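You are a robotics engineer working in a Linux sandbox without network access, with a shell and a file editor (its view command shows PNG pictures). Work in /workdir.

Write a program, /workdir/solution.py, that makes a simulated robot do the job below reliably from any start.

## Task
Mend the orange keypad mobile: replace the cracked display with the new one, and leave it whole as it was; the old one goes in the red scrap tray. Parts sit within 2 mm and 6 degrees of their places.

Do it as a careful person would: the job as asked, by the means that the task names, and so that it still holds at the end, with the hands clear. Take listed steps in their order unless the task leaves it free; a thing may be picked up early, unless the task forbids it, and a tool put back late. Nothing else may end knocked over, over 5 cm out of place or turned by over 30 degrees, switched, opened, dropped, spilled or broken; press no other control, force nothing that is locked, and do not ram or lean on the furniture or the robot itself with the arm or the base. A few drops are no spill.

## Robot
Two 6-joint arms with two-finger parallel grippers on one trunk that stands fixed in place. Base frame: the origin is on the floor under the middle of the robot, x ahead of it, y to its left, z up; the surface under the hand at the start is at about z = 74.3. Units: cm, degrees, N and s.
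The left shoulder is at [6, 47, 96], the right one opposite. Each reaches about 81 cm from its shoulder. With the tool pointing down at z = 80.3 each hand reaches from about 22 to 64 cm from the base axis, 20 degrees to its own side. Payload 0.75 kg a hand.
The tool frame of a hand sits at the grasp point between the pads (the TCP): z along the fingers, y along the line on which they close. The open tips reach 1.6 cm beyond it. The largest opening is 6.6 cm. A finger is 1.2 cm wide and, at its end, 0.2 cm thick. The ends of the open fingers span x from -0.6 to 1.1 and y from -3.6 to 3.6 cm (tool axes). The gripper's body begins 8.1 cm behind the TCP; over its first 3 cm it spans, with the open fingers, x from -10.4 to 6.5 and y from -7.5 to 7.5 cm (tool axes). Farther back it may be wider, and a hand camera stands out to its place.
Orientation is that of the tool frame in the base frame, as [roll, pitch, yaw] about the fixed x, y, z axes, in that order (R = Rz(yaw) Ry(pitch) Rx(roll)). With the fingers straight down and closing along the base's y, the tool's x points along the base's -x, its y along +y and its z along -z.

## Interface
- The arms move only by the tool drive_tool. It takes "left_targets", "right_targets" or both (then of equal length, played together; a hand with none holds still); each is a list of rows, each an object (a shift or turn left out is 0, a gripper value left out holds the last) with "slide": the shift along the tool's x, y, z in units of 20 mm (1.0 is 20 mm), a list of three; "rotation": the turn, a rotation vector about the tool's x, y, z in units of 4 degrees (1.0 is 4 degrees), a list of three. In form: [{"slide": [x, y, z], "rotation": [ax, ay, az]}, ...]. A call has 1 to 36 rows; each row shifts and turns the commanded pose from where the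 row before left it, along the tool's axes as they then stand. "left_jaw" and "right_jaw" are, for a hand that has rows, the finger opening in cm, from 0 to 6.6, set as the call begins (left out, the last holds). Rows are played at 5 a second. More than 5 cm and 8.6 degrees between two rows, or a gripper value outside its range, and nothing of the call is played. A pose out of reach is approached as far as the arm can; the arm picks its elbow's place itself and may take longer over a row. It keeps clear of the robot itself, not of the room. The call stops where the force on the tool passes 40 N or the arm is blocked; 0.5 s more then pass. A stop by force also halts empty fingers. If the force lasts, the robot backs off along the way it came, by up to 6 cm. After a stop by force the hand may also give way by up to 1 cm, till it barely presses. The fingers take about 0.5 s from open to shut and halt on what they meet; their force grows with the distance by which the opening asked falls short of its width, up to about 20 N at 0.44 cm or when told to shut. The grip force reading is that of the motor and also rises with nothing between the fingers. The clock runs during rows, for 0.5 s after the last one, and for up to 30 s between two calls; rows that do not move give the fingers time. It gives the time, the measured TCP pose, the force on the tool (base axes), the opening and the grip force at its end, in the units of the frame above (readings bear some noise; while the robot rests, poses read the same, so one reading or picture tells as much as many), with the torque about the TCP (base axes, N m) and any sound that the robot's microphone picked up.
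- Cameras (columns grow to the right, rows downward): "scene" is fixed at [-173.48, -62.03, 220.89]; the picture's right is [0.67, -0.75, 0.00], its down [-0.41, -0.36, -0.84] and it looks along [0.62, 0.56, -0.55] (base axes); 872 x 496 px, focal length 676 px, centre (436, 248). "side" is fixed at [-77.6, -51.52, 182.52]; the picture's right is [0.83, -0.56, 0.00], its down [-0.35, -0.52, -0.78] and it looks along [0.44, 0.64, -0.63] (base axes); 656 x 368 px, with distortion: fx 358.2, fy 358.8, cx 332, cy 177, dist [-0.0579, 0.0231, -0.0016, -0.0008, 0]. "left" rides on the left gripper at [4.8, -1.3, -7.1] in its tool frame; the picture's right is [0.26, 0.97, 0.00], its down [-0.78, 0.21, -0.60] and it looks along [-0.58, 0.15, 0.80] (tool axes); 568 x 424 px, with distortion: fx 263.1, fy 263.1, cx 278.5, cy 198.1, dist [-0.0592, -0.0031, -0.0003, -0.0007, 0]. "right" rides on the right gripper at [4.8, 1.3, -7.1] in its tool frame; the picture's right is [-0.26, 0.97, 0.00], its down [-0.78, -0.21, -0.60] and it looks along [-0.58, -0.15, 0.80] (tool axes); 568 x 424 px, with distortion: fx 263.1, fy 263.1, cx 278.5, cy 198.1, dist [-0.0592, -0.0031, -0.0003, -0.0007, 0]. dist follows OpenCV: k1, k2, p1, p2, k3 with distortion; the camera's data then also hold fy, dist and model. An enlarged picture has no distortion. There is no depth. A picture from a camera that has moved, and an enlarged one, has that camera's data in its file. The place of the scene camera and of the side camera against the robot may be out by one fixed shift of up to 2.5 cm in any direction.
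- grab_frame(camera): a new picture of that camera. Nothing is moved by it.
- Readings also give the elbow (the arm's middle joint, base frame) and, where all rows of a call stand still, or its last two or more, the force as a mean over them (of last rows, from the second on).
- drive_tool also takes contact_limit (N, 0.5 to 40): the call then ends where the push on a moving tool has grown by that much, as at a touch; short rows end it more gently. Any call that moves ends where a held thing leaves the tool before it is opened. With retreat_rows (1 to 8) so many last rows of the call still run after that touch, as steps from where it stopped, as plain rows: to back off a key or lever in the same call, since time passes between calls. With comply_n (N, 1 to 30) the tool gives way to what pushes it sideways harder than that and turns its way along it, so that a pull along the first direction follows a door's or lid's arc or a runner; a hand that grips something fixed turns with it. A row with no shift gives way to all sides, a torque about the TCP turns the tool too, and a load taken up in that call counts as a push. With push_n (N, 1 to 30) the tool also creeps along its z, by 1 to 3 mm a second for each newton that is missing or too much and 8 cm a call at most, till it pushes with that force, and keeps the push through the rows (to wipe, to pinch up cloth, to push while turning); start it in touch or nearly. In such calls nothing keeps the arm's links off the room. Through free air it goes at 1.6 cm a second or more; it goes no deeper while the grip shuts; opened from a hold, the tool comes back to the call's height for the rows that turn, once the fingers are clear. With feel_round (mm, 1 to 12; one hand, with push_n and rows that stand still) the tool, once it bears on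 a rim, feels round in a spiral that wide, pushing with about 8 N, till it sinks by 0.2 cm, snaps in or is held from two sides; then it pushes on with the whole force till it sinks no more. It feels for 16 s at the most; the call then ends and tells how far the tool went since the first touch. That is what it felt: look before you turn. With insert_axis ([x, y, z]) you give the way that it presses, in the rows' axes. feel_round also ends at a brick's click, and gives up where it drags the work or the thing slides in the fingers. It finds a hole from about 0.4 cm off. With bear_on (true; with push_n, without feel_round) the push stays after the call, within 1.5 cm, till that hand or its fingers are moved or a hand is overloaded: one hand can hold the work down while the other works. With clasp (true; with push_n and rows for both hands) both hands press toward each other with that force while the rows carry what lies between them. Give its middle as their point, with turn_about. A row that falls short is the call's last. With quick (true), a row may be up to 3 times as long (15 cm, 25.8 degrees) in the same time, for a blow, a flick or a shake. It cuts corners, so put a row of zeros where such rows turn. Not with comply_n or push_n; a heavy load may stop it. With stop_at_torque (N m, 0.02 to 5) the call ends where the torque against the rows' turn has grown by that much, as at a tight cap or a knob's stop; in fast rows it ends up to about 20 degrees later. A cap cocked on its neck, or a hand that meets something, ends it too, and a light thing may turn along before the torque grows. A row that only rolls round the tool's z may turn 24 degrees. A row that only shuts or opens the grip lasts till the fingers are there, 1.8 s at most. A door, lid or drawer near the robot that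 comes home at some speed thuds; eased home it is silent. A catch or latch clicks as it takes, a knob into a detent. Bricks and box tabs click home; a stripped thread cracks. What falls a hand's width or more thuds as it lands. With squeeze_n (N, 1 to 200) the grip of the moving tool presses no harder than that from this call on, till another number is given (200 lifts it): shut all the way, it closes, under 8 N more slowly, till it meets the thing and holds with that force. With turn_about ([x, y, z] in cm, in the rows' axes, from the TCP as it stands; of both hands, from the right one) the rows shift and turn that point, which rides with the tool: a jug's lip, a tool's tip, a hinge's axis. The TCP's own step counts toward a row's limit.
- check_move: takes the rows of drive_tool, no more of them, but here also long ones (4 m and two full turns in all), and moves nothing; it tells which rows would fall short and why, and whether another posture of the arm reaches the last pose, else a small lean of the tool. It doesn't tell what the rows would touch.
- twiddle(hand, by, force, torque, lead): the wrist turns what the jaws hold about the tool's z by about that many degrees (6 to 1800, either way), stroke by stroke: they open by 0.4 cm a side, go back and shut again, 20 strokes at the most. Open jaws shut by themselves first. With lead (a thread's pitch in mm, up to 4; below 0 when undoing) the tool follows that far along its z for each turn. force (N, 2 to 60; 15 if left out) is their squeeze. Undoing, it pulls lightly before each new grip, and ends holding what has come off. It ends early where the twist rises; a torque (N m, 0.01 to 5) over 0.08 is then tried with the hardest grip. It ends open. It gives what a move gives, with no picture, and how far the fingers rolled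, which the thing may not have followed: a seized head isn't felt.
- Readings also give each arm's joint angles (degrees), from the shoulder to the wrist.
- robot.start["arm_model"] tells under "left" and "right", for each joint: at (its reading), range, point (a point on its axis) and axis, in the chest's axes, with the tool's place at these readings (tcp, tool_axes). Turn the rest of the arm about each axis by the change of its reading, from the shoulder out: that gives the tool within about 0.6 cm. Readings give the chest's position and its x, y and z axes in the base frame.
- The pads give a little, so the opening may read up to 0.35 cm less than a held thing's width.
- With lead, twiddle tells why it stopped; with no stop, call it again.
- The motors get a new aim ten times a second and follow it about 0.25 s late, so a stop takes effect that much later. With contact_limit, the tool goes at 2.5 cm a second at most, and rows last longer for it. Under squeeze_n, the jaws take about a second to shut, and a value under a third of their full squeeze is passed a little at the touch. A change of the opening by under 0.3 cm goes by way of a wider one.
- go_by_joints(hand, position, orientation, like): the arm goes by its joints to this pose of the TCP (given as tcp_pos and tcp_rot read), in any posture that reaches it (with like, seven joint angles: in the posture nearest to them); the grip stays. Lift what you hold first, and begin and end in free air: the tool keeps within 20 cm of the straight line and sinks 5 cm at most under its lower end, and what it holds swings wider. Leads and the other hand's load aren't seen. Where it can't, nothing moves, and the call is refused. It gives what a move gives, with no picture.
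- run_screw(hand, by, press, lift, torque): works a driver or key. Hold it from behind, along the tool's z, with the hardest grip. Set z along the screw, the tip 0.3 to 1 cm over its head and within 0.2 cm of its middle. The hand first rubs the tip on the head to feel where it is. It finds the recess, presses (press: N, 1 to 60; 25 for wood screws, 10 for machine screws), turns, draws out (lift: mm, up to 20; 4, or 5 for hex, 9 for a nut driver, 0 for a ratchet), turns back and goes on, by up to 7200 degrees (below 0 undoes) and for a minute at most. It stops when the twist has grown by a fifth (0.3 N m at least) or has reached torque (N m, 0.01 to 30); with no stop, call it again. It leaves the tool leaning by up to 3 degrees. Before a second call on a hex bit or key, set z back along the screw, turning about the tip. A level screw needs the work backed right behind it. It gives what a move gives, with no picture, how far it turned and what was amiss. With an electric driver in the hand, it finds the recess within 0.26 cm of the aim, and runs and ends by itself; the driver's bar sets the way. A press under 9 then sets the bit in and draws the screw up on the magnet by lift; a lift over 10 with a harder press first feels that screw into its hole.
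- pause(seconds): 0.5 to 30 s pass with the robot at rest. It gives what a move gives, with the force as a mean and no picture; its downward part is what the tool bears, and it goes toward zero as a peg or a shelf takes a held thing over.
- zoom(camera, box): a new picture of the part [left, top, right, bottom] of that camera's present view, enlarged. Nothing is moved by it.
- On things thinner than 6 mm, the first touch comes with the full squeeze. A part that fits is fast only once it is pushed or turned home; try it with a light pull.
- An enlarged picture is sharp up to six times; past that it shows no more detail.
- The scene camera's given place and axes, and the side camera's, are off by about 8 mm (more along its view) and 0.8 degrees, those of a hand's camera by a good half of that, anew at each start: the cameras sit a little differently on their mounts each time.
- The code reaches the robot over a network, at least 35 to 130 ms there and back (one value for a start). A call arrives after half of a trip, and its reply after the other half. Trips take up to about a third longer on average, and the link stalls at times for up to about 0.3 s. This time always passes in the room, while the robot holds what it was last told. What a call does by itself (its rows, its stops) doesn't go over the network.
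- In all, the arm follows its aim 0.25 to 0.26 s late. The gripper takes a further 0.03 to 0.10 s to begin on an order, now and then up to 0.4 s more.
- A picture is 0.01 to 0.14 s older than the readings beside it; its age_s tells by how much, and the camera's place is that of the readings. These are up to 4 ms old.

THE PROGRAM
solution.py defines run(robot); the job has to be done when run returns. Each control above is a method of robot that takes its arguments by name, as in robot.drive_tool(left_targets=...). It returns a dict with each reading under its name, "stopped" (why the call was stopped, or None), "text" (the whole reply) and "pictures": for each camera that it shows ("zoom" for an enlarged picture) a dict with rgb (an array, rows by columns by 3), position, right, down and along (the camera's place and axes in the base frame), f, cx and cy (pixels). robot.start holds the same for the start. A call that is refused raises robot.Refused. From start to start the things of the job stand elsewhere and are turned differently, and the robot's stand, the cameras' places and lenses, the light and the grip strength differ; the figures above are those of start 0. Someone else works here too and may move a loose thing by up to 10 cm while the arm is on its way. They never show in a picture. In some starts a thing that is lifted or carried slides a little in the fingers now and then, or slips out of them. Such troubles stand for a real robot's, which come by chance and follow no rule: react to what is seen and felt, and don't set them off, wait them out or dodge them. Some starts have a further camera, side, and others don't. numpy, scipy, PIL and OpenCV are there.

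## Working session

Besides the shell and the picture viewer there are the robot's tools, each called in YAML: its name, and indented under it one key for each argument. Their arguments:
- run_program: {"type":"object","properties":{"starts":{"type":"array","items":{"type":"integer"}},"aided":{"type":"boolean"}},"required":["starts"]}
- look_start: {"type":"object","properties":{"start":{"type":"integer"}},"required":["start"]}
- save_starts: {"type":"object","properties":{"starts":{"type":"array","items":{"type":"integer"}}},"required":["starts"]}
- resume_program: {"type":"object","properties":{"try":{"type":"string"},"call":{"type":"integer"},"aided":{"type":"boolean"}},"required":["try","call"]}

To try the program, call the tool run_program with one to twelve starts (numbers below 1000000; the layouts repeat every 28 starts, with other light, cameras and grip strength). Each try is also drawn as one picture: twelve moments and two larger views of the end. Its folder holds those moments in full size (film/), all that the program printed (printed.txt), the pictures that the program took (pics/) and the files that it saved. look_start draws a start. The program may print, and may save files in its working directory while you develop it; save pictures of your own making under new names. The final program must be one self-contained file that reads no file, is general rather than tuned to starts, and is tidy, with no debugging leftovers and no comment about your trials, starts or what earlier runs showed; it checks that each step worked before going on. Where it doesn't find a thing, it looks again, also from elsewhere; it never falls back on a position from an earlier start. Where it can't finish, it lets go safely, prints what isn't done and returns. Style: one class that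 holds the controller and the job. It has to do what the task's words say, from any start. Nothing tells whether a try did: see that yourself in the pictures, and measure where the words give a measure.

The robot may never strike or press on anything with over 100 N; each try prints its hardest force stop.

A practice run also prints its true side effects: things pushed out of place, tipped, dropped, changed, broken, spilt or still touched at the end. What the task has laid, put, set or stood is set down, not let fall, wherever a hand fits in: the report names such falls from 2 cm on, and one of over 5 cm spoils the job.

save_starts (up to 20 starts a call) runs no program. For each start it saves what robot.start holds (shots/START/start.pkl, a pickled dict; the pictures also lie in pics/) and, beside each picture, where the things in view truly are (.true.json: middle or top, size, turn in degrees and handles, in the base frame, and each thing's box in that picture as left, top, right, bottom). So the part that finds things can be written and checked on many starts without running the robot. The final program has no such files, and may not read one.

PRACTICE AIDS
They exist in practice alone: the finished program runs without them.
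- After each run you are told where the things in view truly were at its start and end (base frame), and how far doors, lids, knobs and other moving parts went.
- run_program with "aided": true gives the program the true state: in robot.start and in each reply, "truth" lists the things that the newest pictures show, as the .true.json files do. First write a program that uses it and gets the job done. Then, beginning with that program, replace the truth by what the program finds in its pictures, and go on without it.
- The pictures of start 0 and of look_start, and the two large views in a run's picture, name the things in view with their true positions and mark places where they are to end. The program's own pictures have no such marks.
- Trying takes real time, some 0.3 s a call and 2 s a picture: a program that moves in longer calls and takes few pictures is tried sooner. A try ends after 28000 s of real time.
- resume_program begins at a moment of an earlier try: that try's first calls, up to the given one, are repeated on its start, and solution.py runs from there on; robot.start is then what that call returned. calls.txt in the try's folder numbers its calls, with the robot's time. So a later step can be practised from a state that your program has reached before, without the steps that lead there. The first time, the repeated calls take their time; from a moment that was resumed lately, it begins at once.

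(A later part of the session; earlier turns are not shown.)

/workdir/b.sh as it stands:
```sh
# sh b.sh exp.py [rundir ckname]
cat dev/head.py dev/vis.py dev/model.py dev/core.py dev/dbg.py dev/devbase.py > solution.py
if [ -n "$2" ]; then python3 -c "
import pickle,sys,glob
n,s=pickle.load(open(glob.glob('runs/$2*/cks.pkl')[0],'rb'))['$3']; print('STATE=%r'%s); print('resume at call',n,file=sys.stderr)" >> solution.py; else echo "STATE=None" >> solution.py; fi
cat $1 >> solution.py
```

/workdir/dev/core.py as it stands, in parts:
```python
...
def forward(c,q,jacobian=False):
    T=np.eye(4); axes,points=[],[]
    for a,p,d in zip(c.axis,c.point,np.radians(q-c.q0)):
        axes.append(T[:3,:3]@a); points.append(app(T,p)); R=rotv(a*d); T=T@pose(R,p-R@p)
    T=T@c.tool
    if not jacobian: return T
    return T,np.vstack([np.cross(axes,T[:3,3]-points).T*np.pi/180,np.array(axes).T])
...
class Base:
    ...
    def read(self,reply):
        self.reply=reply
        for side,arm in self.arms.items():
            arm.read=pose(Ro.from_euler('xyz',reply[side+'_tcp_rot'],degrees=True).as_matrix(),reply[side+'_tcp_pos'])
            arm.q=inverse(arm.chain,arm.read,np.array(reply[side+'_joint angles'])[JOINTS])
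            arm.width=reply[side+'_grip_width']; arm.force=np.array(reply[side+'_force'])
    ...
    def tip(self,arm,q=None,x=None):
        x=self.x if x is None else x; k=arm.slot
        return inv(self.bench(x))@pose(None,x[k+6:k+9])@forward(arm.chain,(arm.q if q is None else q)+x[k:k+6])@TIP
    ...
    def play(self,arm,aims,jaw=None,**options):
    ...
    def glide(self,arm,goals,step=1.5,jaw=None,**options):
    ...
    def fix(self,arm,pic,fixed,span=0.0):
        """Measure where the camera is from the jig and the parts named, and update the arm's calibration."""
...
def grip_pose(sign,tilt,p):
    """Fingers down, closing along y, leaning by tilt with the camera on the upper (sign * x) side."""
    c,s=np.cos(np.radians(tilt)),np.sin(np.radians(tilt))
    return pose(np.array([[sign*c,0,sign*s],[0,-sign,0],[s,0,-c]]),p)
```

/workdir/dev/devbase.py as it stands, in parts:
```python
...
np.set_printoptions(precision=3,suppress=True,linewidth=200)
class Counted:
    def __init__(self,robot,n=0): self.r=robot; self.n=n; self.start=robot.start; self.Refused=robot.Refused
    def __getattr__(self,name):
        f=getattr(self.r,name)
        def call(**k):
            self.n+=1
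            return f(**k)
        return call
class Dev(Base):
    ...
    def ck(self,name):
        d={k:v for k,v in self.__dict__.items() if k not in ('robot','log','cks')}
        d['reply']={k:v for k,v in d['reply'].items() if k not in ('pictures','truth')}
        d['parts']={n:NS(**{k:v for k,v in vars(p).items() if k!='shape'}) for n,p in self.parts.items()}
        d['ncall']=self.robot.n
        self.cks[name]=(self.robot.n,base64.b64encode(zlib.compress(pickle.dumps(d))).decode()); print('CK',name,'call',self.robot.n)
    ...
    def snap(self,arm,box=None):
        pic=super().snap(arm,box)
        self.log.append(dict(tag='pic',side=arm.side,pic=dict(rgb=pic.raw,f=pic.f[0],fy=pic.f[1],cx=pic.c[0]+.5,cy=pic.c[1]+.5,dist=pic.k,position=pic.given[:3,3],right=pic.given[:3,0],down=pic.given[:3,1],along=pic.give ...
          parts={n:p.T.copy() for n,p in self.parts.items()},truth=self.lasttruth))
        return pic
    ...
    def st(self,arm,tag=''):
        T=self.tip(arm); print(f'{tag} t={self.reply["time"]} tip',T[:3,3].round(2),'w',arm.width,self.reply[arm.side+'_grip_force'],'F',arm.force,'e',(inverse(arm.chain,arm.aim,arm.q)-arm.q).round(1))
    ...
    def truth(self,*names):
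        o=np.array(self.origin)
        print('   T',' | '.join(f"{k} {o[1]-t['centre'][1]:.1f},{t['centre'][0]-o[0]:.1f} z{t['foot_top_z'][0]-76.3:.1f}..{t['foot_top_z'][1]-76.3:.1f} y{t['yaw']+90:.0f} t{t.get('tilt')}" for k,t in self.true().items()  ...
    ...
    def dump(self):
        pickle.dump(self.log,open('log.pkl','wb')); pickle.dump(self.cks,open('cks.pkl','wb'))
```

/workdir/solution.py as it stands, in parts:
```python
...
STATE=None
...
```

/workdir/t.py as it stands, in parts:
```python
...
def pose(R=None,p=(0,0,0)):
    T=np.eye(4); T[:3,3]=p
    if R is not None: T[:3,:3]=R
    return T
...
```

run_program:
  starts: [0,1,2,3,4,5,6,7]
  aided: true

```text
start 0: the program ran to its end; ended at 44 s after 38 calls; force stops 0; side effects: ph frame is still touched; picture: runs/016_start0/film.png
truly, at the start (base frame, cm): new display middle [51.1, -11.9, 75.1], turned -89.0 degrees; front shell middle [45.0, 4.0, 76.9], turned -90.0 degrees; grey middle frame middle [45.0, 4.0, 77.3], turned -90.0 degrees; orange back cover middle [45.0, 4.0, 78.2], turned -90.0 degrees; red scrap tray top [38.8, -16.1, 74.7], turned 89.0 degrees; red scrap tray middle [38.8, -16.1, 75.5], turned 89.0 degrees; white spray pump middle [28.5, -34.3, 78.7], turned -90.0 degrees; yellow cloth middle [46.0, -37.5, 75.5]; phone repair leaflet middle [71.2, -4.8, 87.3], turned -91.0 degrees
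truly, at the end (base frame, cm): new display middle [51.1, -11.9, 75.1], turned -89.0 degrees; blue main board middle [45.0, 4.0, 77.4], turned -90.0 degrees; green phone battery middle [45.0, 6.8, 77.8], turned -90.0 degrees; black speaker box middle [45.0, 0.6, 77.8], turned -90.0 degrees; camera module middle [45.0, -1.2, 77.8], turned -90.0 degrees; front shell middle [45.0, 4.0, 76.9], turned -90.0 degrees; grey middle frame middle [44.9, 4.0, 78.9], turned -90.0 degrees; orange back cover middle [28.3, 5.8, 74.7], turned -90.0 degrees; red scrap tray top [38.8, -16.1, 74.7], turned 89.0 degrees; white spray pump middle [28.5, -34.3, 78.7], turned -90.0 degrees; red scrap tray middle [38.8, -16.1, 75.5], turned 89.0 degrees; yellow cloth middle [46.0, -37.5, 75.5]; phone repair leaflet middle [71.2, -4.8, 87.3], turned -91.0 degrees; white tray middle [67.8, -48.0, 75.5], turned -90.0 degrees
mount left [ 4.347 -1.297 -8.751] [-0.412 -0.089 -0.153] 0.743421052631579
fix left share 0.97 n 144 jump [ 0.87 -0.06  0.26  0.34 -0.96  1.44] tip [  0.94 -12.89   9.81]
fix left share 0.97 n 713 jump [ 0.03  0.02  0.09 -0.19 -0.87 -0.44] tip [-0.19  0.16  7.96]
fix left share 0.86 n 569 jump [ 0.01 -0.01 -0.01 -0.13 -0.06  0.01] tip [ 0.01 -0.01  3.24]
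CK cover call 11
down t=15.7 tip [0.03 0.07 1.83] w 6.54 0.0 F [-4.8  5.   1.8] e [-0.1 -0.5 -0.7  0.5 -0.3 -0.2]
shut t=17.3 tip [0.07 0.02 1.83] w 5.35 20.2 F [ 1.  -1.4  0.3] e [-0.1 -1.3 -0.5  0.  -0.1 -0.1]
  ! 18.1 None ['heard: pop']
  pull 0.00:(0.2,0.4,1.8)P 0.25:(1.3,1.2,5.6) 0.50:(1.8,1.9,8.1) 0.75:(0.9,0.8,8.2) 1.00:(0.6,0.6,10.0)
   T frame 0.0,0.0 z0.3..1.8 y0 t0 | cover 0.1,0.1 z2.5..3.4 y0 t0
fix left share 0.88 n 230 jump [ 0.    0.01 -0.03  0.03  0.08  0.05] tip [0.74 0.09 5.86]
   T board 0.0,0.0 z0.9..1.4 y0 t0 | battery -2.8,0.0 z1.0..2.1 y0 t0 | speaker 3.4,0.0 z1.0..2.0 y0 t0 | camera 5.2,0.0 z1.0..2.0 y0 t0 | frame 0.0,0.0 z0.3..1.8 y0 t0 | cover -1.8,-16.7 z-2.0..-1.1 y0 t0
CK small call 25
fix left share 0.97 n 185 jump [ 0.   -0.01 -0.03 -0.03  0.03  0.04] tip [ 0.1  -0.01  2.85]
down t=37.2 tip [-0.01  0.08  0.84] w 6.61 0.0 F [ 0.1  0.6 -3. ] e [ 0.1 -2.5 -0.6 -0.2 -0.   0.3]
shut t=38.7 tip [0.02 0.   0.9 ] w 5.39 20.4 F [1.1 0.  1.7] e [-0.1 -1.3 -0.3  0.  -0.4  0.1]
  ! 40.5 None ['heard: pop']
  pull 0.00:(-0.0,-0.1,-0.0) 0.30:(-0.3,-0.5,2.8)P 0.60:(0.3,-0.0,5.6) 0.90:(0.6,0.3,9.7) 1.20:(-0.2,-0.9,10.4) 1.50:(-0.2,-1.1,12.8) 1.80:(-0.4,-1.6,15.9)
   T board 0.0,0.0 z0.9..1.4 y0 t0 | battery -2.8,0.0 z1.0..2.1 y0 t0 | speaker 3.4,0.0 z1.0..2.0 y0 t0 | camera 5.2,0.0 z1.0..2.0 y0 t0 | frame 0.0,-0.1 z1.9..3.4 y0 t0 | cover -1.8,-16.7 z-2.0..-1.1 y0 t0

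start 1: the program ran to its end; ended at 47 s after 38 calls; force stops 0; side effects: ph frame is still touched; picture: runs/016_start1/film.png
truly, at the start (base frame, cm): new display middle [53.0, -8.8, 74.6], turned -72.0 degrees; front shell middle [45.0, 4.0, 76.9], turned -90.0 degrees; grey middle frame middle [45.0, 4.0, 77.3], turned -90.0 degrees; orange back cover middle [45.0, 4.0, 78.2], turned -90.0 degrees; red scrap tray top [32.0, -16.0, 74.7], turned -93.0 degrees; red scrap tray middle [32.0, -16.0, 75.5], turned -93.0 degrees; white spray pump middle [28.5, -34.3, 78.7], turned -90.0 degrees; yellow cloth middle [46.0, -37.5, 75.5]; phone repair leaflet middle [73.6, 2.6, 87.3], turned -81.0 degrees
truly, at the end (base frame, cm): new display middle [53.0, -8.8, 74.6], turned -72.0 degrees; blue main board middle [45.0, 4.0, 77.4], turned -90.0 degrees; green phone battery middle [44.9, 6.9, 77.8], turned -90.0 degrees; black speaker box middle [44.9, 0.6, 77.8], turned -90.0 degrees; camera module middle [44.9, -1.2, 77.8], turned -90.0 degrees; front shell middle [45.0, 4.0, 76.9], turned -90.0 degrees; grey middle frame middle [44.9, 4.1, 79.2], turned -90.0 degrees; orange back cover middle [28.0, 5.9, 74.7], turned -90.0 degrees; red scrap tray top [32.0, -16.0, 74.7], turned -93.0 degrees; white spray pump middle [28.5, -34.3, 78.7], turned -90.0 degrees; red scrap tray middle [32.0, -16.0, 75.5], turned -93.0 degrees; yellow cloth middle [46.0, -37.5, 75.5]; phone repair leaflet middle [73.6, 2.6, 87.3], turned -81.0 degrees; white tray middle [67.8, -48.0, 75.5], turned -90.0 degrees
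mount left [ 4.887 -1.408 -9.202] [ 0.038 -0.181 -0.602] 0.8355263157894737
fix left share 0.98 n 190 jump [ 0.36 -0.07  0.2   0.43  0.01 -3.3 ] tip [  0.49 -12.89   9.7 ]
fix left share 0.97 n 712 jump [-0.54  0.03  0.   -0.03 -0.52 -0.35] tip [-0.78  0.08  7.98]
fix left share 0.92 n 630 jump [ 0.03  0.    0.04 -0.06 -0.08  0.  ] tip [ 0.08 -0.07  3.31]
CK cover call 11
down t=16.7 tip [ 0.01 -0.01  1.88] w 6.59 0.1 F [ 0.2 -0.7  1.5] e [-0.1 -0.2 -0.2  0.3 -0.1 -0.4]
shut t=18.4 tip [0.03 0.02 1.86] w 5.31 32.7 F [ 5.7 -3.5  2.4] e [ 0.1 -1.3 -0.5 -0.2  0.1  0.3]
  ! 19.2 None ['heard: pop']
  pull 0.00:(-0.5,-0.3,1.3)P 0.25:(-0.8,-0.7,1.9) 0.50:(-0.8,-0.7,5.1) 0.75:(-0.9,-0.8,7.1) 1.00:(-1.2,-1.1,9.7) 1.25:(-0.7,-0.9,11.6)
   T frame 0.0,0.0 z0.3..1.8 y0 t0 | cover -0.1,-0.1 z2.6..3.6 y0 t0
fix left share 0.86 n 239 jump [-0.1   0.03 -0.09  0.05  0.14 -0.03] tip [ 0.66 -0.01  5.91]
   T board 0.0,0.0 z0.9..1.4 y0 t0 | battery -2.8,0.0 z1.0..2.1 y0 t0 | speaker 3.4,0.0 z1.0..2.0 y0 t0 | camera 5.2,0.0 z1.0..2.0 y0 t0 | frame 0.0,0.0 z0.3..1.8 y0 t0 | cover -1.9,-17.0 z-2.0..-1.1 y0 t0
CK small call 26
fix left share 0.98 n 190 jump [ 0.04 -0.02  0.02 -0.01 -0.08 -0.01] tip [ 0.13 -0.05  2.99]
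down t=39.3 tip [ 0.01 -0.05  0.84] w 6.61 0.1 F [-0.3 -0.6  1.8] e [-0.2 -0.3 -0.2  0.3 -0.2 -0.1]
shut t=40.9 tip [0.02 0.02 0.8 ] w 5.37 32.7 F [ 2.1 -2.4 -4.5] e [ 0.1 -1.4 -0.4 -0.2  0.1  0.4]
  ! 41.8 None ['heard: pop']
  pull 0.00:(-0.5,-0.6,0.4)P 0.30:(-0.3,-0.5,2.5) 0.60:(-0.6,-1.3,5.6) 0.90:(-0.6,-1.2,7.5) 1.20:(-0.0,-0.7,11.6) 1.50:(-0.9,-1.3,13.2) 1.80:(-0.3,-1.2,17.9)
   T board 0.0,0.0 z0.9..1.4 y0 t0 | battery -2.9,-0.1 z1.0..2.1 y0 t0 | speaker 3.4,-0.1 z1.0..2.0 y0 t0 | camera 5.2,-0.1 z1.0..2.0 y0 t0 | frame -0.1,-0.1 z2.1..3.6 y0 t0 | cover -1.9,-17.0 z-2.0..-1.1 y0 t0

start 2: the program ran to its end; ended at 46 s after 40 calls; force stops 0; side effects: ph frame is still touched; picture: runs/016_start2/film.png
truly, at the start (base frame, cm): new display middle [48.3, -10.1, 74.6], turned -93.0 degrees; front shell middle [45.0, 4.0, 76.9], turned -90.0 degrees; grey middle frame middle [45.0, 4.0, 77.3], turned -90.0 degrees; orange back cover middle [45.0, 4.0, 78.2], turned -90.0 degrees; red scrap tray top [32.0, -16.0, 74.7], turned -93.0 degrees; red scrap tray middle [32.0, -16.0, 75.5], turned -93.0 degrees; white spray pump middle [28.5, -34.3, 78.7], turned -90.0 degrees
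truly, at the end (base frame, cm): new display middle [48.3, -10.1, 74.6], turned -93.0 degrees; blue main board middle [45.0, 4.0, 77.4], turned -90.0 degrees; green phone battery middle [44.9, 6.9, 77.8], turned -90.0 degrees; black speaker box middle [44.9, 0.7, 77.8], turned -90.0 degrees; camera module middle [44.9, -1.1, 77.8], turned -90.0 degrees; front shell middle [45.0, 4.0, 76.9], turned -90.0 degrees; grey middle frame middle [44.9, 4.1, 79.1], turned -90.0 degrees; orange back cover middle [28.0, 5.8, 74.7], turned -90.0 degrees; red scrap tray top [32.0, -16.0, 74.7], turned -93.0 degrees; white spray pump middle [28.5, -34.3, 78.7], turned -90.0 degrees; red scrap tray middle [32.0, -16.0, 75.5], turned -93.0 degrees; yellow cloth middle [46.0, -37.5, 75.5]; phone repair leaflet middle [77.0, -3.7, 87.3], turned -88.0 degrees; white tray middle [67.8, -48.0, 75.5], turned -90.0 degrees
mount left [ 4.873 -1.13  -8.394] [-0.008  0.171  0.213] 0.7960526315789473
fix left share 0.99 n 286 jump [ 0.85 -0.26  0.27  1.59 -0.45 -2.53] tip [  0.96 -13.08   9.75]
fix left share 0.99 n 742 jump [-0.18  0.   -0.11  0.25  0.16  0.16] tip [-0.18  0.07  7.82]
fix left share 0.97 n 641 jump [ 0.02 -0.02 -0.03 -0.09 -0.06 -0.05] tip [ 0.05 -0.06  3.43]
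CK cover call 11
down t=17.2 tip [ 0.03 -0.06  1.86] w 6.59 0.1 F [ 4.3 -3.9 -2.7] e [-0.3 -2.4  0.3  0.2 -0.7 -0.3]
shut t=18.8 tip [ 0.01 -0.02  1.97] w 5.3 26.9 F [-3.2  2.1 -0.2] e [-0.  -1.2 -0.4  0.2 -0.3 -0.1]
  ! 19.6 None ['heard: pop']
  pull 0.00:(0.5,1.0,2.3)P 0.25:(0.2,0.8,2.5) 0.50:(0.7,1.2,4.9) 0.75:(0.2,0.6,6.9) 1.00:(0.3,0.9,10.1)
   T frame 0.0,0.0 z0.3..1.8 y0 t0 | cover 0.1,0.1 z2.5..3.4 y0 t0
fix left share 0.87 n 239 jump [-0.09  0.02 -0.07  0.06  0.12 -0.02] tip [0.67 0.17 5.96]
   T board 0.0,0.0 z0.9..1.4 y0 t0 | battery -2.8,0.0 z1.0..2.1 y0 t0 | speaker 3.4,0.0 z1.0..2.0 y0 t0 | camera 5.2,0.0 z1.0..2.0 y0 t0 | frame 0.0,0.0 z0.3..1.8 y0 t0 | cover -1.8,-17.0 z-2.0..-1.1 y0 t0
CK small call 26
fix left share 0.97 n 191 jump [ 0.02 -0.02  0.02 -0.02 -0.03 -0.01] tip [ 0.05 -0.04  3.01]
down t=38.9 tip [-0.09 -0.14  0.93] w 6.61 0.0 F [-3.4  2.7 -0.1] e [-0.  -0.1 -1.3  0.3  0.1  0. ]
shut t=40.5 tip [-0.11 -0.01  0.93] w 5.36 27.0 F [ 7.9 -6.2  0. ] e [ 0.1 -1.1 -0.9 -0.2  0.6  0.3]
  ! 41.3 None ['heard: pop']
  pull 0.00:(0.1,-0.1,0.0)P 0.30:(-0.2,-0.8,4.7) 0.60:(-1.1,-1.2,5.9) 0.90:(-0.6,-0.7,10.0) 1.20:(-0.7,-1.1,12.4) 1.50:(-1.0,-1.1,14.6) 1.80:(-0.9,-1.0,17.8)
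   T board 0.0,0.0 z0.9..1.4 y0 t0 | battery -2.9,-0.1 z1.0..2.1 y0 t0 | speaker 3.3,-0.1 z1.0..2.1 y0 t0 | camera 5.1,-0.1 z1.0..2.0 y0 t0 | frame -0.1,-0.1 z2.1..3.6 y0 t0 | cover -1.8,-17.0 z-2.0..-1.1 y0 t0

start 3: the program ran to its end; ended at 45 s after 38 calls; force stops 0; side effects: ph frame is still touched; picture: runs/016_start3/film.png
truly, at the start (base frame, cm): new display middle [36.9, 5.0, 74.6], turned -78.0 degrees; front shell middle [45.0, 14.0, 76.9], turned -90.0 degrees; grey middle frame middle [45.0, 14.0, 77.3], turned -90.0 degrees; orange back cover middle [45.0, 14.0, 78.2], turned -90.0 degrees; red scrap tray top [32.0, -6.0, 74.7], turned -93.0 degrees; red scrap tray middle [32.0, -6.0, 75.5], turned -93.0 degrees; white spray pump middle [28.5, -24.3, 78.7], turned -90.0 degrees; yellow cloth middle [46.0, -27.5, 75.5]; phone repair leaflet middle [74.0, 7.4, 87.3], turned -87.0 degrees
truly, at the end (base frame, cm): new display middle [36.9, 5.0, 74.6], turned -78.0 degrees; blue main board middle [45.0, 14.0, 77.4], turned -90.0 degrees; green phone battery middle [45.0, 16.8, 77.8], turned -90.0 degrees; black speaker box middle [45.0, 10.6, 77.8], turned -90.0 degrees; camera module middle [45.0, 8.8, 77.8], turned -90.0 degrees; front shell middle [45.0, 14.0, 76.9], turned -90.0 degrees; grey middle frame middle [45.1, 14.0, 79.0], turned -90.0 degrees; orange back cover middle [28.2, 15.7, 74.7], turned -90.0 degrees; red scrap tray top [32.0, -6.0, 74.7], turned -93.0 degrees; white spray pump middle [28.5, -24.3, 78.7], turned -90.0 degrees; red scrap tray middle [32.0, -6.0, 75.5], turned -93.0 degrees; yellow cloth middle [46.0, -27.5, 75.5]; phone repair leaflet middle [74.0, 7.4, 87.3], turned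 -87.0 degrees; white tray middle [67.8, -38.0, 75.5], turned -90.0 degrees
mount left [ 5.478 -2.01  -9.15 ] [ 0.719 -0.675 -0.558] 0.7960526315789473
fix left share 0.97 n 352 jump [ 0.72 -0.03  0.35  1.72 -0.88 -0.95] tip [  0.75 -12.85   9.8 ]
fix left share 0.95 n 750 jump [-0.06  0.01 -0.01 -0.17 -0.53 -0.38] tip [-0.18  0.16  8.11]
fix left share 0.90 n 606 jump [-0.02 -0.01 -0.01 -0.07 -0.14 -0.04] tip [ 0.09 -0.04  3.36]
CK cover call 11
down t=16.0 tip [ 0.01 -0.01  2.  ] w 6.58 0.1 F [ 0.  -0.9  1.4] e [-0.1 -0.2  0.1  0.5 -0.6 -0.2]
  ! 17.6 None ['heard: pop']
shut t=17.6 tip [-0.03 -0.02  1.93] w 5.3 33.1 F [-0.7  0.8 -1.7] e [ 0.  -1.4 -0.4  0.1 -0.2 -0.1]
  pull 0.00:(-0.1,0.2,2.0) 0.25:(-0.2,-0.1,4.0) 0.50:(-0.0,0.1,6.0) 0.75:(0.1,0.2,9.4) 1.00:(0.0,0.1,11.9)
   T frame 0.0,0.0 z0.3..1.8 y0 t0 | cover 0.0,0.0 z2.7..3.6 y0 t0
fix left share 0.82 n 248 jump [-0.07  0.   -0.04 -0.03  0.08 -0.  ] tip [0.77 0.19 6.17]
   T board 0.0,0.0 z0.9..1.4 y0 t0 | battery -2.8,0.0 z1.0..2.1 y0 t0 | speaker 3.4,0.0 z1.0..2.0 y0 t0 | camera 5.2,0.0 z1.0..2.0 y0 t0 | frame 0.0,0.0 z0.3..1.8 y0 t0 | cover -1.7,-16.8 z-2.0..-1.1 y0 t0
CK small call 25
fix left share 0.96 n 201 jump [ 0.06 -0.01  0.03 -0.02 -0.04  0.05] tip [-0.03  0.06  3.08]
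down t=38.2 tip [ 0.02 -0.04  0.95] w 6.6 0.0 F [ 2.6 -1.9 -2. ] e [ 0.2 -1.7  0.2  0.2 -0.1  0.1]
shut t=39.8 tip [-0.    0.01  0.95] w 5.32 33.2 F [ 4.2 -1.6  0. ] e [-0.  -1.2 -0.6  0.1  0.1 -0.2]
  ! 40.6 None ['heard: pop']
  pull 0.00:(-0.0,0.6,2.3)P 0.30:(-0.2,0.6,4.6) 0.60:(-0.3,0.2,7.6) 0.90:(0.1,0.8,11.5) 1.20:(0.2,0.5,13.7) 1.50:(0.2,0.5,16.8)
   T board 0.0,0.0 z0.9..1.4 y0 t0 | battery -2.8,0.0 z1.0..2.1 y0 t0 | speaker 3.4,0.0 z1.0..2.0 y0 t0 | camera 5.2,0.0 z1.0..2.0 y0 t0 | frame 0.0,0.1 z2.0..3.5 y0 t0 | cover -1.7,-16.8 z-2.0..-1.1 y0 t0

start 4: the program ran to its end; ended at 47 s after 40 calls; force stops 0; side effects: ph frame is still touched; picture: runs/016_start4/film.png
truly, at the start (base frame, cm): new display middle [44.3, -15.7, 75.3], turned -77.0 degrees; front shell middle [45.0, 4.0, 76.9], turned -90.0 degrees; grey middle frame middle [45.0, 4.0, 77.3], turned -90.0 degrees; orange back cover middle [45.0, 4.0, 78.2], turned -90.0 degrees; red scrap tray top [32.0, -16.0, 74.7], turned -93.0 degrees; white spray pump middle [28.5, -34.3, 78.7], turned -90.0 degrees; red scrap tray middle [32.0, -16.0, 75.5], turned -93.0 degrees; yellow cloth middle [46.0, -37.5, 75.5]; phone repair leaflet middle [72.6, 7.2, 87.3], turned -96.0 degrees
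truly, at the end (base frame, cm): new display middle [44.3, -15.7, 75.3], turned -77.0 degrees; blue main board middle [45.0, 4.0, 77.4], turned -90.0 degrees; green phone battery middle [45.0, 6.9, 77.8], turned -90.0 degrees; black speaker box middle [45.0, 0.7, 77.8], turned -90.0 degrees; camera module middle [45.0, -1.1, 77.8], turned -90.0 degrees; front shell middle [45.0, 4.0, 76.9], turned -90.0 degrees; grey middle frame middle [45.0, 4.1, 79.1], turned -90.0 degrees; orange back cover middle [28.2, 5.9, 74.7], turned -90.0 degrees; red scrap tray top [32.0, -16.0, 74.7], turned -93.0 degrees; white spray pump middle [28.5, -34.3, 78.7], turned -90.0 degrees; red scrap tray middle [32.0, -16.0, 75.5], turned -93.0 degrees; yellow cloth middle [46.0, -37.5, 75.5]; phone repair leaflet middle [72.6, 7.2, 87.3], turned -96.0 degrees; white tray middle [67.8, -48.0, 75.5], turned -90.0 degrees
mount left [ 4.788 -1.471 -9.806] [ 0.072 -0.25  -1.271] 0.8486842105263158
fix left share 0.98 n 159 jump [ 0.93 -0.15  0.13  1.24 -0.51  3.29] tip [  0.99 -13.03   9.57]
fix left share 0.97 n 769 jump [ 0.84  0.11  0.02 -0.03 -0.    0.14] tip [0.76 0.18 8.2 ]
fix left share 0.96 n 671 jump [-0.02 -0.03 -0.01 -0.05  0.06 -0.  ] tip [0.16 0.04 3.37]
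CK cover call 11
down t=15.7 tip [ 0.1  -0.01  1.9 ] w 6.52 0.1 F [ 0.5 -1.9  0.2] e [-0.2 -0.4  0.1  0.5 -0.3 -0.4]
  ! 17.3 None ['heard: pop']
shut t=17.3 tip [0.14 0.04 1.93] w 5.35 20.2 F [ 2.5 -1.7  1.3] e [ 0.  -1.3 -0.5  0.   0.1  0.2]
  pull 0.00:(-0.0,0.1,1.0) 0.25:(0.4,0.5,2.4) 0.50:(0.3,0.7,5.1) 0.75:(0.5,0.7,7.5) 1.00:(0.3,0.6,9.9) 1.25:(0.1,0.4,12.9)
   T frame 0.0,0.0 z0.3..1.8 y0 t0 | cover 0.1,0.1 z2.8..3.7 y0 t1
fix left share 0.86 n 243 jump [-0.08  0.   -0.06 -0.01  0.13 -0.01] tip [0.78 0.04 6.05]
   T board 0.0,0.0 z0.9..1.4 y0 t0 | battery -2.9,0.0 z1.0..2.1 y0 t0 | speaker 3.4,0.0 z1.0..2.0 y0 t0 | camera 5.2,0.0 z1.0..2.0 y0 t0 | frame 0.0,0.0 z0.3..1.8 y0 t0 | cover -1.9,-16.8 z-2.0..-1.1 y0 t0
CK small call 26
fix left share 0.89 n 193 jump [ 0.04 -0.02 -0.01 -0.02 -0.04  0.02] tip [0.05 0.06 3.1 ]
down t=39.6 tip [-0.12 -0.12  0.66] w 6.6 0.1 F [ 1.4 -1.1  1.1] e [ 0.  -0.3 -0.6  0.3  0.1 -0.2]
  ! 41.2 None ['heard: pop']
shut t=41.2 tip [-0.19  0.06  0.66] w 5.39 20.5 F [ 1.2 -0.9  0.7] e [ 0.1 -1.2 -0.6  0.1  0.2  0.1]
  pull 0.00:(0.8,0.1,1.8) 0.30:(0.3,-0.2,3.3) 0.60:(-0.0,-0.6,6.1) 0.90:(-0.7,-1.2,7.7) 1.20:(-0.1,-0.6,11.7) 1.50:(-0.6,-1.0,14.1) 1.80:(-0.5,-0.9,17.6)
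   T board 0.0,0.0 z0.9..1.4 y0 t0 | battery -2.9,0.0 z1.0..2.1 y0 t0 | speaker 3.3,0.0 z1.0..2.0 y0 t0 | camera 5.1,0.0 z1.0..2.0 y0 t0 | frame -0.1,0.0 z2.1..3.5 y0 t0 | cover -1.9,-16.8 z-2.0..-1.1 y0 t0

start 5: the program ran to its end; ended at 46 s after 39 calls; force stops 0; side effects: ph frame is still touched; picture: runs/016_start5/film.png
truly, at the start (base frame, cm): new display middle [50.1, -10.1, 75.4], turned -88.0 degrees; front shell middle [50.0, 9.0, 76.9], turned -90.0 degrees; grey middle frame middle [50.0, 9.0, 77.3], turned -90.0 degrees; orange back cover middle [50.0, 9.0, 78.2], turned -90.0 degrees; red scrap tray top [37.0, -11.0, 74.7], turned -93.0 degrees; red scrap tray middle [37.0, -11.0, 75.5], turned -93.0 degrees; white spray pump middle [33.5, -29.3, 78.7], turned -90.0 degrees; yellow cloth middle [51.0, -32.5, 75.5]
truly, at the end (base frame, cm): new display middle [50.1, -10.1, 75.4], turned -88.0 degrees; blue main board middle [50.0, 9.0, 77.4], turned -90.0 degrees; green phone battery middle [49.9, 11.9, 77.8], turned -90.0 degrees; black speaker box middle [49.9, 5.6, 77.8], turned -90.0 degrees; camera module middle [49.9, 3.8, 77.8], turned -90.0 degrees; front shell middle [50.0, 9.0, 76.9], turned -90.0 degrees; grey middle frame middle [49.9, 9.1, 79.1], turned -90.0 degrees; orange back cover middle [33.2, 10.8, 74.7], turned -89.0 degrees; red scrap tray top [37.0, -11.0, 74.7], turned -93.0 degrees; white spray pump middle [33.5, -29.3, 78.7], turned -90.0 degrees; red scrap tray middle [37.0, -11.0, 75.5], turned -93.0 degrees; yellow cloth middle [51.0, -32.5, 75.5]; phone repair leaflet middle [77.8, 14.6, 87.3], turned -93.0 degrees; white tray middle [72.8, -43.0, 75.5], turned -90.0 degrees
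mount left [ 4.122 -0.999 -8.395] [-0.627  0.302  0.252] 0.9539473684210527
fix left share 1.00 n 142 jump [ 0.42  0.05  0.4  -1.36 -1.1   1.1 ] tip [  0.59 -12.9    9.94]
fix left share 0.97 n 679 jump [-0.54  0.06  0.06 -0.26 -1.74 -1.  ] tip [-0.78  0.17  7.99]
fix left share 0.93 n 623 jump [-0.04  0.02 -0.02 -0.14 -0.19  0.03] tip [-0.01  0.03  3.43]
CK cover call 11
down t=17.8 tip [ 0.01 -0.02  1.98] w 6.62 0.1 F [-4.6  4.5  0.8] e [-0.  -0.2 -1.2 -0.1  0.2  0.1]
shut t=19.5 tip [ 0.02 -0.01  1.94] w 5.32 33.0 F [ 4.3 -3.2  1.2] e [-0.  -1.4 -0.4 -0.  -0.1  0. ]
  ! 20.3 None ['heard: pop']
  pull 0.00:(0.4,0.6,2.3)P 0.25:(0.7,1.4,4.5) 0.50:(1.5,2.1,7.9) 0.75:(1.4,2.0,9.6) 1.00:(1.1,1.2,12.3)
   T frame 0.0,0.0 z0.3..1.8 y0 t0 | cover 0.1,0.1 z2.6..3.6 y0 t0
fix left share 0.89 n 228 jump [-0.    0.    0.02  0.01  0.01 -0.02] tip [0.81 0.08 6.08]
   T board 0.0,0.0 z0.9..1.4 y0 t0 | battery -2.8,0.0 z1.0..2.1 y0 t0 | speaker 3.4,0.0 z1.0..2.0 y0 t0 | camera 5.2,0.0 z1.0..2.0 y0 t0 | frame 0.0,0.0 z0.3..1.8 y0 t0 | cover -1.8,-16.8 z-2.0..-1.1 y1 t0
CK small call 27
fix left share 0.95 n 191 jump [ 0.01  0.01 -0.01 -0.    0.    0.04] tip [0.02 0.02 3.  ]
down t=38.7 tip [ 0.09 -0.03  0.78] w 6.62 0.0 F [ 1.4 -1.3  1.1] e [-0.1 -0.6  0.3  0.2 -0.5 -0.4]
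  ! 40.4 None ['heard: pop']
shut t=40.4 tip [ 0.07 -0.03  0.75] w 5.35 33.5 F [0.1 0.3 0.1] e [-0.  -1.3 -0.4  0.1 -0.1 -0.1]
  pull 0.00:(-0.3,-0.4,0.9) 0.30:(-0.2,-0.5,2.5) 0.60:(-0.4,-0.7,4.0) 0.90:(-0.4,-1.0,7.8) 1.20:(-0.3,-1.1,10.1) 1.50:(-1.7,-0.3,13.4) 1.80:(-1.5,-0.3,16.1)
   T board 0.0,0.0 z0.9..1.4 y0 t0 | battery -2.9,-0.1 z1.0..2.1 y0 t0 | speaker 3.4,-0.1 z1.0..2.0 y0 t0 | camera 5.2,-0.1 z1.0..2.0 y0 t0 | frame -0.1,-0.1 z2.0..3.6 y0 t1 | cover -1.8,-16.8 z-2.0..-1.1 y1 t0

start 6: the program ran to its end; ended at 44 s after 36 calls; force stops 0; side effects: ph frame is still touched; picture: runs/016_start6/film.png
truly, at the start (base frame, cm): new display middle [51.0, -4.9, 74.6], turned -113.0 degrees; front shell middle [45.0, 9.0, 76.9], turned -90.0 degrees; grey middle frame middle [45.0, 9.0, 77.3], turned -90.0 degrees; orange back cover middle [45.0, 9.0, 78.2], turned -90.0 degrees; red scrap tray top [32.0, -11.0, 74.7], turned -93.0 degrees; red scrap tray middle [32.0, -11.0, 75.5], turned -93.0 degrees; white spray pump middle [28.5, -29.3, 78.7], turned -90.0 degrees; yellow cloth middle [46.0, -32.5, 75.5]; phone repair leaflet middle [71.7, 3.3, 87.3], turned -87.0 degrees
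truly, at the end (base frame, cm): new display middle [51.0, -4.9, 74.6], turned -113.0 degrees; blue main board middle [45.0, 9.0, 77.4], turned -90.0 degrees; green phone battery middle [45.0, 11.8, 77.8], turned -90.0 degrees; black speaker box middle [45.0, 5.6, 77.8], turned -90.0 degrees; camera module middle [45.0, 3.8, 77.8], turned -90.0 degrees; front shell middle [45.0, 9.0, 76.9], turned -90.0 degrees; grey middle frame middle [44.9, 9.0, 78.9], turned -90.0 degrees; orange back cover middle [28.1, 10.9, 74.7], turned -90.0 degrees; red scrap tray top [32.0, -11.0, 74.7], turned -93.0 degrees; white spray pump middle [28.5, -29.3, 78.7], turned -90.0 degrees; red scrap tray middle [32.0, -11.0, 75.5], turned -93.0 degrees; yellow cloth middle [46.0, -32.5, 75.5]; phone repair leaflet middle [71.7, 3.3, 87.3], turned -87.0 degrees; white tray middle [67.8, -43.0, 75.5], turned -90.0 degrees
mount left [ 3.768 -1.779 -8.938] [-0.967 -0.503 -0.3  ] 0.7960526315789473
fix left share 0.99 n 79 jump [ 0.68 -0.15  0.34  1.3  -0.52 -0.52] tip [  0.9  -13.04   9.92]
fix left share 0.97 n 702 jump [ 0.35 -0.04 -0.25  0.67  0.6   0.94] tip [0.2  0.04 7.88]
fix left share 0.96 n 545 jump [-0.01 -0.02 -0.04 -0.1   0.12 -0.  ] tip [-0.13  0.07  3.26]
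CK cover call 11
down t=15.5 tip [0.04 0.04 1.93] w 6.6 0.1 F [-3.5  3.4  1.2] e [ 0.1 -0.3 -0.7  0.3 -0.3 -0.4]
shut t=17.1 tip [ 0.07 -0.01  1.9 ] w 5.31 26.1 F [ 1.7 -1.6 -0.1] e [-0.  -1.3 -0.5 -0.2 -0.   0.3]
  ! 17.9 None ['heard: pop']
  pull 0.00:(0.1,0.4,1.7)P 0.25:(1.2,1.3,4.8) 0.50:(1.7,1.6,7.0) 0.75:(1.8,1.7,10.1)
   T frame 0.0,0.0 z0.3..1.8 y0 t0 | cover 0.2,0.2 z2.4..3.5 y0 t1
fix left share 0.88 n 223 jump [-0.02  0.    0.   -0.01  0.04  0.01] tip [0.82 0.02 6.07]
   T board 0.0,0.0 z0.9..1.4 y0 t0 | battery -2.8,0.0 z1.0..2.1 y0 t0 | speaker 3.4,0.0 z1.0..2.0 y0 t0 | camera 5.2,0.0 z1.0..2.0 y0 t0 | frame 0.0,0.0 z0.3..1.8 y0 t0 | cover -1.9,-16.9 z-2.0..-1.1 y0 t0
CK small call 24
fix left share 0.87 n 170 jump [-0.    0.   -0.   -0.03  0.01  0.05] tip [-0.03 -0.02  3.03]
down t=37.0 tip [-0.01  0.01  0.9 ] w 6.6 0.0 F [-4.6  4.2  0.6] e [ 0.1 -0.5 -0.7 -0.2 -0.1 -0.1]
shut t=38.6 tip [-0.01  0.    0.89] w 5.37 25.9 F [ 4.1 -3.5  0.2] e [ 0.  -1.2 -0.7 -0.1  0.2  0.1]
  ! 39.4 None ['heard: pop']
  pull 0.00:(0.1,-0.1,0.2)P 0.30:(0.1,-0.4,2.9) 0.60:(-0.4,-0.7,6.4) 0.90:(-0.6,-0.8,9.2) 1.20:(-0.7,-0.9,12.0) 1.50:(-0.2,-0.7,15.8)
   T board 0.0,0.0 z0.9..1.4 y0 t0 | battery -2.8,0.0 z1.0..2.1 y0 t0 | speaker 3.4,0.0 z1.0..2.0 y0 t0 | camera 5.2,0.0 z1.0..2.0 y0 t0 | frame 0.0,-0.1 z1.9..3.4 y0 t0 | cover -1.9,-16.9 z-2.0..-1.1 y0 t0

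start 7: the program ran to its end; ended at 46 s after 39 calls; force stops 0; side effects: ph frame is still touched; picture: runs/016_start7/film.png
truly, at the start (base frame, cm): new display middle [50.7, -11.9, 75.1], turned -94.0 degrees; front shell middle [45.0, 4.0, 76.9], turned -90.0 degrees; grey middle frame middle [45.0, 4.0, 77.3], turned -90.0 degrees; orange back cover middle [45.0, 4.0, 78.2], turned -90.0 degrees; red scrap tray top [37.6, -14.2, 74.7], turned 88.0 degrees; red scrap tray middle [37.6, -14.2, 75.5], turned 88.0 degrees; white spray pump middle [28.5, -34.3, 78.7], turned -90.0 degrees
truly, at the end (base frame, cm): new display middle [50.7, -11.9, 75.1], turned -94.0 degrees; blue main board middle [45.0, 4.0, 77.4], turned -90.0 degrees; green phone battery middle [44.9, 6.9, 77.8], turned -90.0 degrees; black speaker box middle [44.9, 0.6, 77.8], turned -90.0 degrees; camera module middle [44.9, -1.2, 77.8], turned -90.0 degrees; front shell middle [45.0, 4.0, 76.9], turned -90.0 degrees; grey middle frame middle [45.0, 4.0, 79.0], turned -90.0 degrees; orange back cover middle [28.0, 6.0, 74.7], turned -90.0 degrees; red scrap tray top [37.6, -14.2, 74.7], turned 88.0 degrees; white spray pump middle [28.5, -34.3, 78.7], turned -90.0 degrees; red scrap tray middle [37.6, -14.2, 75.5], turned 88.0 degrees; yellow cloth middle [46.0, -37.5, 75.5]; phone repair leaflet middle [75.3, 7.5, 87.3], turned -91.0 degrees; white tray middle [67.8, -48.0, 75.5], turned -90.0 degrees
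mount left [ 4.677 -1.245 -8.58 ] [-0.179  0.077  0.014] 0.868421052631579
fix left share 1.00 n 286 jump [ 0.24  0.    0.16 -1.38 -1.35  3.95] tip [  0.43 -12.98   9.68]
fix left share 0.98 n 748 jump [ 0.19  0.02  0.19 -0.57 -0.54 -0.17] tip [0.04 0.17 8.24]
fix left share 0.87 n 591 jump [ 0.01  0.01 -0.   -0.11 -0.12  0.07] tip [-0.06  0.06  3.29]
CK cover call 11
down t=16.9 tip [0.04 0.07 1.9 ] w 6.6 0.1 F [ 1.4 -0.4 -2.7] e [-0.  -2.4 -0.6  0.5 -0.2  0.1]
shut t=18.5 tip [ 0.1  -0.    1.99] w 5.33 31.0 F [ 0.1  0.3 -0.2] e [-0.1 -1.2 -0.5  0.  -0.1 -0.2]
  ! 19.5 None ['heard: pop']
  pull 0.00:(0.1,0.5,1.9)P 0.25:(0.3,0.9,2.2) 0.50:(1.2,1.7,6.9) 0.75:(0.9,1.5,8.7) 1.00:(0.5,0.9,11.3)
   T frame 0.0,0.0 z0.3..1.8 y0 t0 | cover 0.1,0.1 z2.6..3.5 y0 t0
fix left share 0.88 n 231 jump [-0.1   0.   -0.05  0.02  0.12 -0.03] tip [0.72 0.15 5.96]
   T board 0.0,0.0 z0.9..1.4 y0 t0 | battery -2.9,0.0 z1.0..2.1 y0 t0 | speaker 3.4,0.0 z1.0..2.0 y0 t0 | camera 5.2,0.0 z1.0..2.0 y0 t0 | frame 0.0,0.0 z0.3..1.8 y0 t0 | cover -2.0,-17.0 z-2.0..-1.1 y0 t0
CK small call 26
fix left share 0.89 n 192 jump [ 0.03 -0.01  0.02 -0.01 -0.05  0.04] tip [ 0.09 -0.07  2.96]
down t=39.3 tip [-0.2  -0.15  0.65] w 6.62 0.1 F [ 3.4 -3.1 -1.1] e [-0.  -1.4 -0.5 -0.3  0.4  0.4]
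  ! 40.9 None ['heard: pop']
shut t=40.9 tip [-0.25 -0.01  0.66] w 5.36 31.2 F [ 2.9 -1.8 -1. ] e [ 0.1 -1.3 -0.4  0.1  0.  -0.1]
  pull 0.00:(0.2,-0.4,1.4) 0.30:(0.2,0.1,3.4) 0.60:(0.1,-0.5,6.1) 0.90:(0.2,-0.3,9.2) 1.20:(-0.2,-0.6,11.1) 1.50:(0.2,-0.1,15.8)
   T board 0.0,0.0 z0.9..1.4 y0 t0 | battery -2.9,-0.1 z1.0..2.1 y0 t0 | speaker 3.4,-0.1 z1.0..2.0 y0 t0 | camera 5.2,-0.1 z1.0..2.0 y0 t0 | frame 0.0,0.0 z2.0..3.4 y0 t0 | cover -2.0,-17.0 z-2.0..-1.1 y0 t0
```

```bash
cd /workdir; ls runs | tail -8
```

```text
016_start0
016_start1
016_start2
016_start3
016_start4
016_start5
016_start6
016_start7
```

```bash
cd /workdir; python3 - <<'E'
s=open('dev/devbase.py').read()
s=s.replace("class Counted:","""import builtins
def print(*a,**k):
    if 'run' not in globals(): return builtins.print(*a,**k)
    with open('log.txt','a') as f: builtins.print(*a,file=f)
class Counted:""")
open('dev/devbase.py','w').write(s)
E
cat > dev/e12.py <<'E'
def goto(S,arm,G,tol=.12,tries=3,step=.6,**k):
    for _ in range(tries):
        S.glide(arm,[G],step,**k)
        if np.abs(S.tip(arm)[:3,3]-G[:3,3]).max()<tol: break
def views(S,L,ps=(((1,0,6),15),((3,0,3.5),15),((-2,0,3.5),30),((3,-4,5),15),((3,4,5),15))):
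    for p,t in ps:
        S.glide(L,[grip_pose(1,t,p)],jaw=6.6); S.fix(L,S.snap(L),[],.5); S.truth() if p==ps[0][0] else 0; S.snap(L,(130,0,450,260))
def move(S,L,name,x,z,w,zb,to,lift=1.5,floor=-2):
    print('MOVE',name)
    o=min(w+1.0,6.6)
    S.glide(L,[grip_pose(1,15,(x,0,z+1.5))],jaw=o); S.fix(L,S.snap(L),[],.3)
    goto(S,L,grip_pose(1,15,(x,0,z))); S.st(L,'down')
    S.play(L,[forward(L.chain,L.q+L.sag)]*5,0); S.st(L,'shut'); G=S.tip(L); z=G[2,3]; S.snap(L); S.snap(L,(130,0,450,320))
    S.glide(L,[pose(None,(0,0,lift))@G],.3); S.st(L,'up')
    S.snap(L); S.truth(name,'frame')
    zt=z-zb+floor
    S.glide(L,[grip_pose(1,15,(*to,z+lift)),grip_pose(1,15,(*to,zt+.8))])
    S.glide(L,[grip_pose(1,15,(*to,zt-.1))],.3); S.st(L,'set')
    S.play(L,[forward(L.chain,L.q+L.sag)]*3,o); S.snap(L)
    S.glide(L,[grip_pose(1,15,(*to,0.5))],.6); S.snap(L); S.snap(L,(130,0,450,320))
    S.glide(L,[grip_pose(1,15,(*to,4))],jaw=6.6); S.snap(L,(130,0,450,320)); S.truth(name)
def run(robot):
    S=Dev(robot,STATE); L=S.arms['left']; R=S.arms['right']
    try:
        views(S,L)
        move(S,L,'battery',-2.82,1.7,4,1.0,(8.5,-17))
        move(S,L,'speaker',3.37,1.7,3,1.0,(-11,-2))
        move(S,L,'camera',5.2,1.7,1.2,1.0,(-11,3)); views(S,L); S.ck('frame')
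        move(S,L,'frame',0,.9,5.4,.33,(-5,-9.3),lift=1.8); del S.parts['frame']; views(S,L); S.ck('board')
        move(S,L,'board',1.15,1.15,3,.9,(-4,8),lift=1.2); views(S,L); S.ck('old')
        move(S,L,'old',3.2,.5,4.2,.3,(7,-9.5),lift=1.5); views(S,L); S.ck('empty')
    finally: S.dump()
E
sh b.sh dev/e12.py 016_start0 small
```

```text
resume at call 25
```

resume_program:
  try: "016_start0"
  call: 25
  aided: true

```text
start 0: the program ran to its end; ended at 192 s after 183 calls; force stops 0; side effects: none; picture: runs/017_start0/film.png
truly, at the start (base frame, cm): new display middle [51.1, -11.9, 75.1], turned -89.0 degrees; front shell middle [45.0, 4.0, 76.9], turned -90.0 degrees; grey middle frame middle [45.0, 4.0, 77.3], turned -90.0 degrees; orange back cover middle [45.0, 4.0, 78.2], turned -90.0 degrees; red scrap tray top [38.8, -16.1, 74.7], turned 89.0 degrees; red scrap tray middle [38.8, -16.1, 75.5], turned 89.0 degrees; white spray pump middle [28.5, -34.3, 78.7], turned -90.0 degrees; yellow cloth middle [46.0, -37.5, 75.5]; phone repair leaflet middle [71.2, -4.8, 87.3], turned -91.0 degrees
truly, at the end (base frame, cm): new display middle [51.1, -11.9, 75.1], turned -89.0 degrees; blue main board middle [53.2, 9.1, 74.5], turned -90.0 degrees; green phone battery middle [28.1, -4.5, 74.8], turned -90.0 degrees; black speaker box middle [43.1, 14.9, 74.8], turned -90.0 degrees; camera module middle [48.2, 15.0, 74.8], turned -90.0 degrees; front shell middle [45.0, 4.0, 76.9], turned -90.0 degrees; grey middle frame middle [35.6, 9.0, 75.0], turned -90.0 degrees; orange back cover middle [28.1, 5.8, 74.7], turned -90.0 degrees; cracked display middle [35.4, -3.0, 74.6], turned -90.0 degrees; red scrap tray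 top [38.8, -16.1, 74.7], turned 89.0 degrees; white spray pump middle [28.5, -34.3, 78.7], turned -90.0 degrees; phone repair leaflet middle [71.2, -4.8, 87.3], turned -91.0 degrees; red scrap tray middle [38.8, -16.1, 75.5], turned 89.0 degrees; yellow cloth middle [46.0, -37.5, 75.5]; white tray middle [67.8, -48.0, 75.5], turned -90.0 degrees
```

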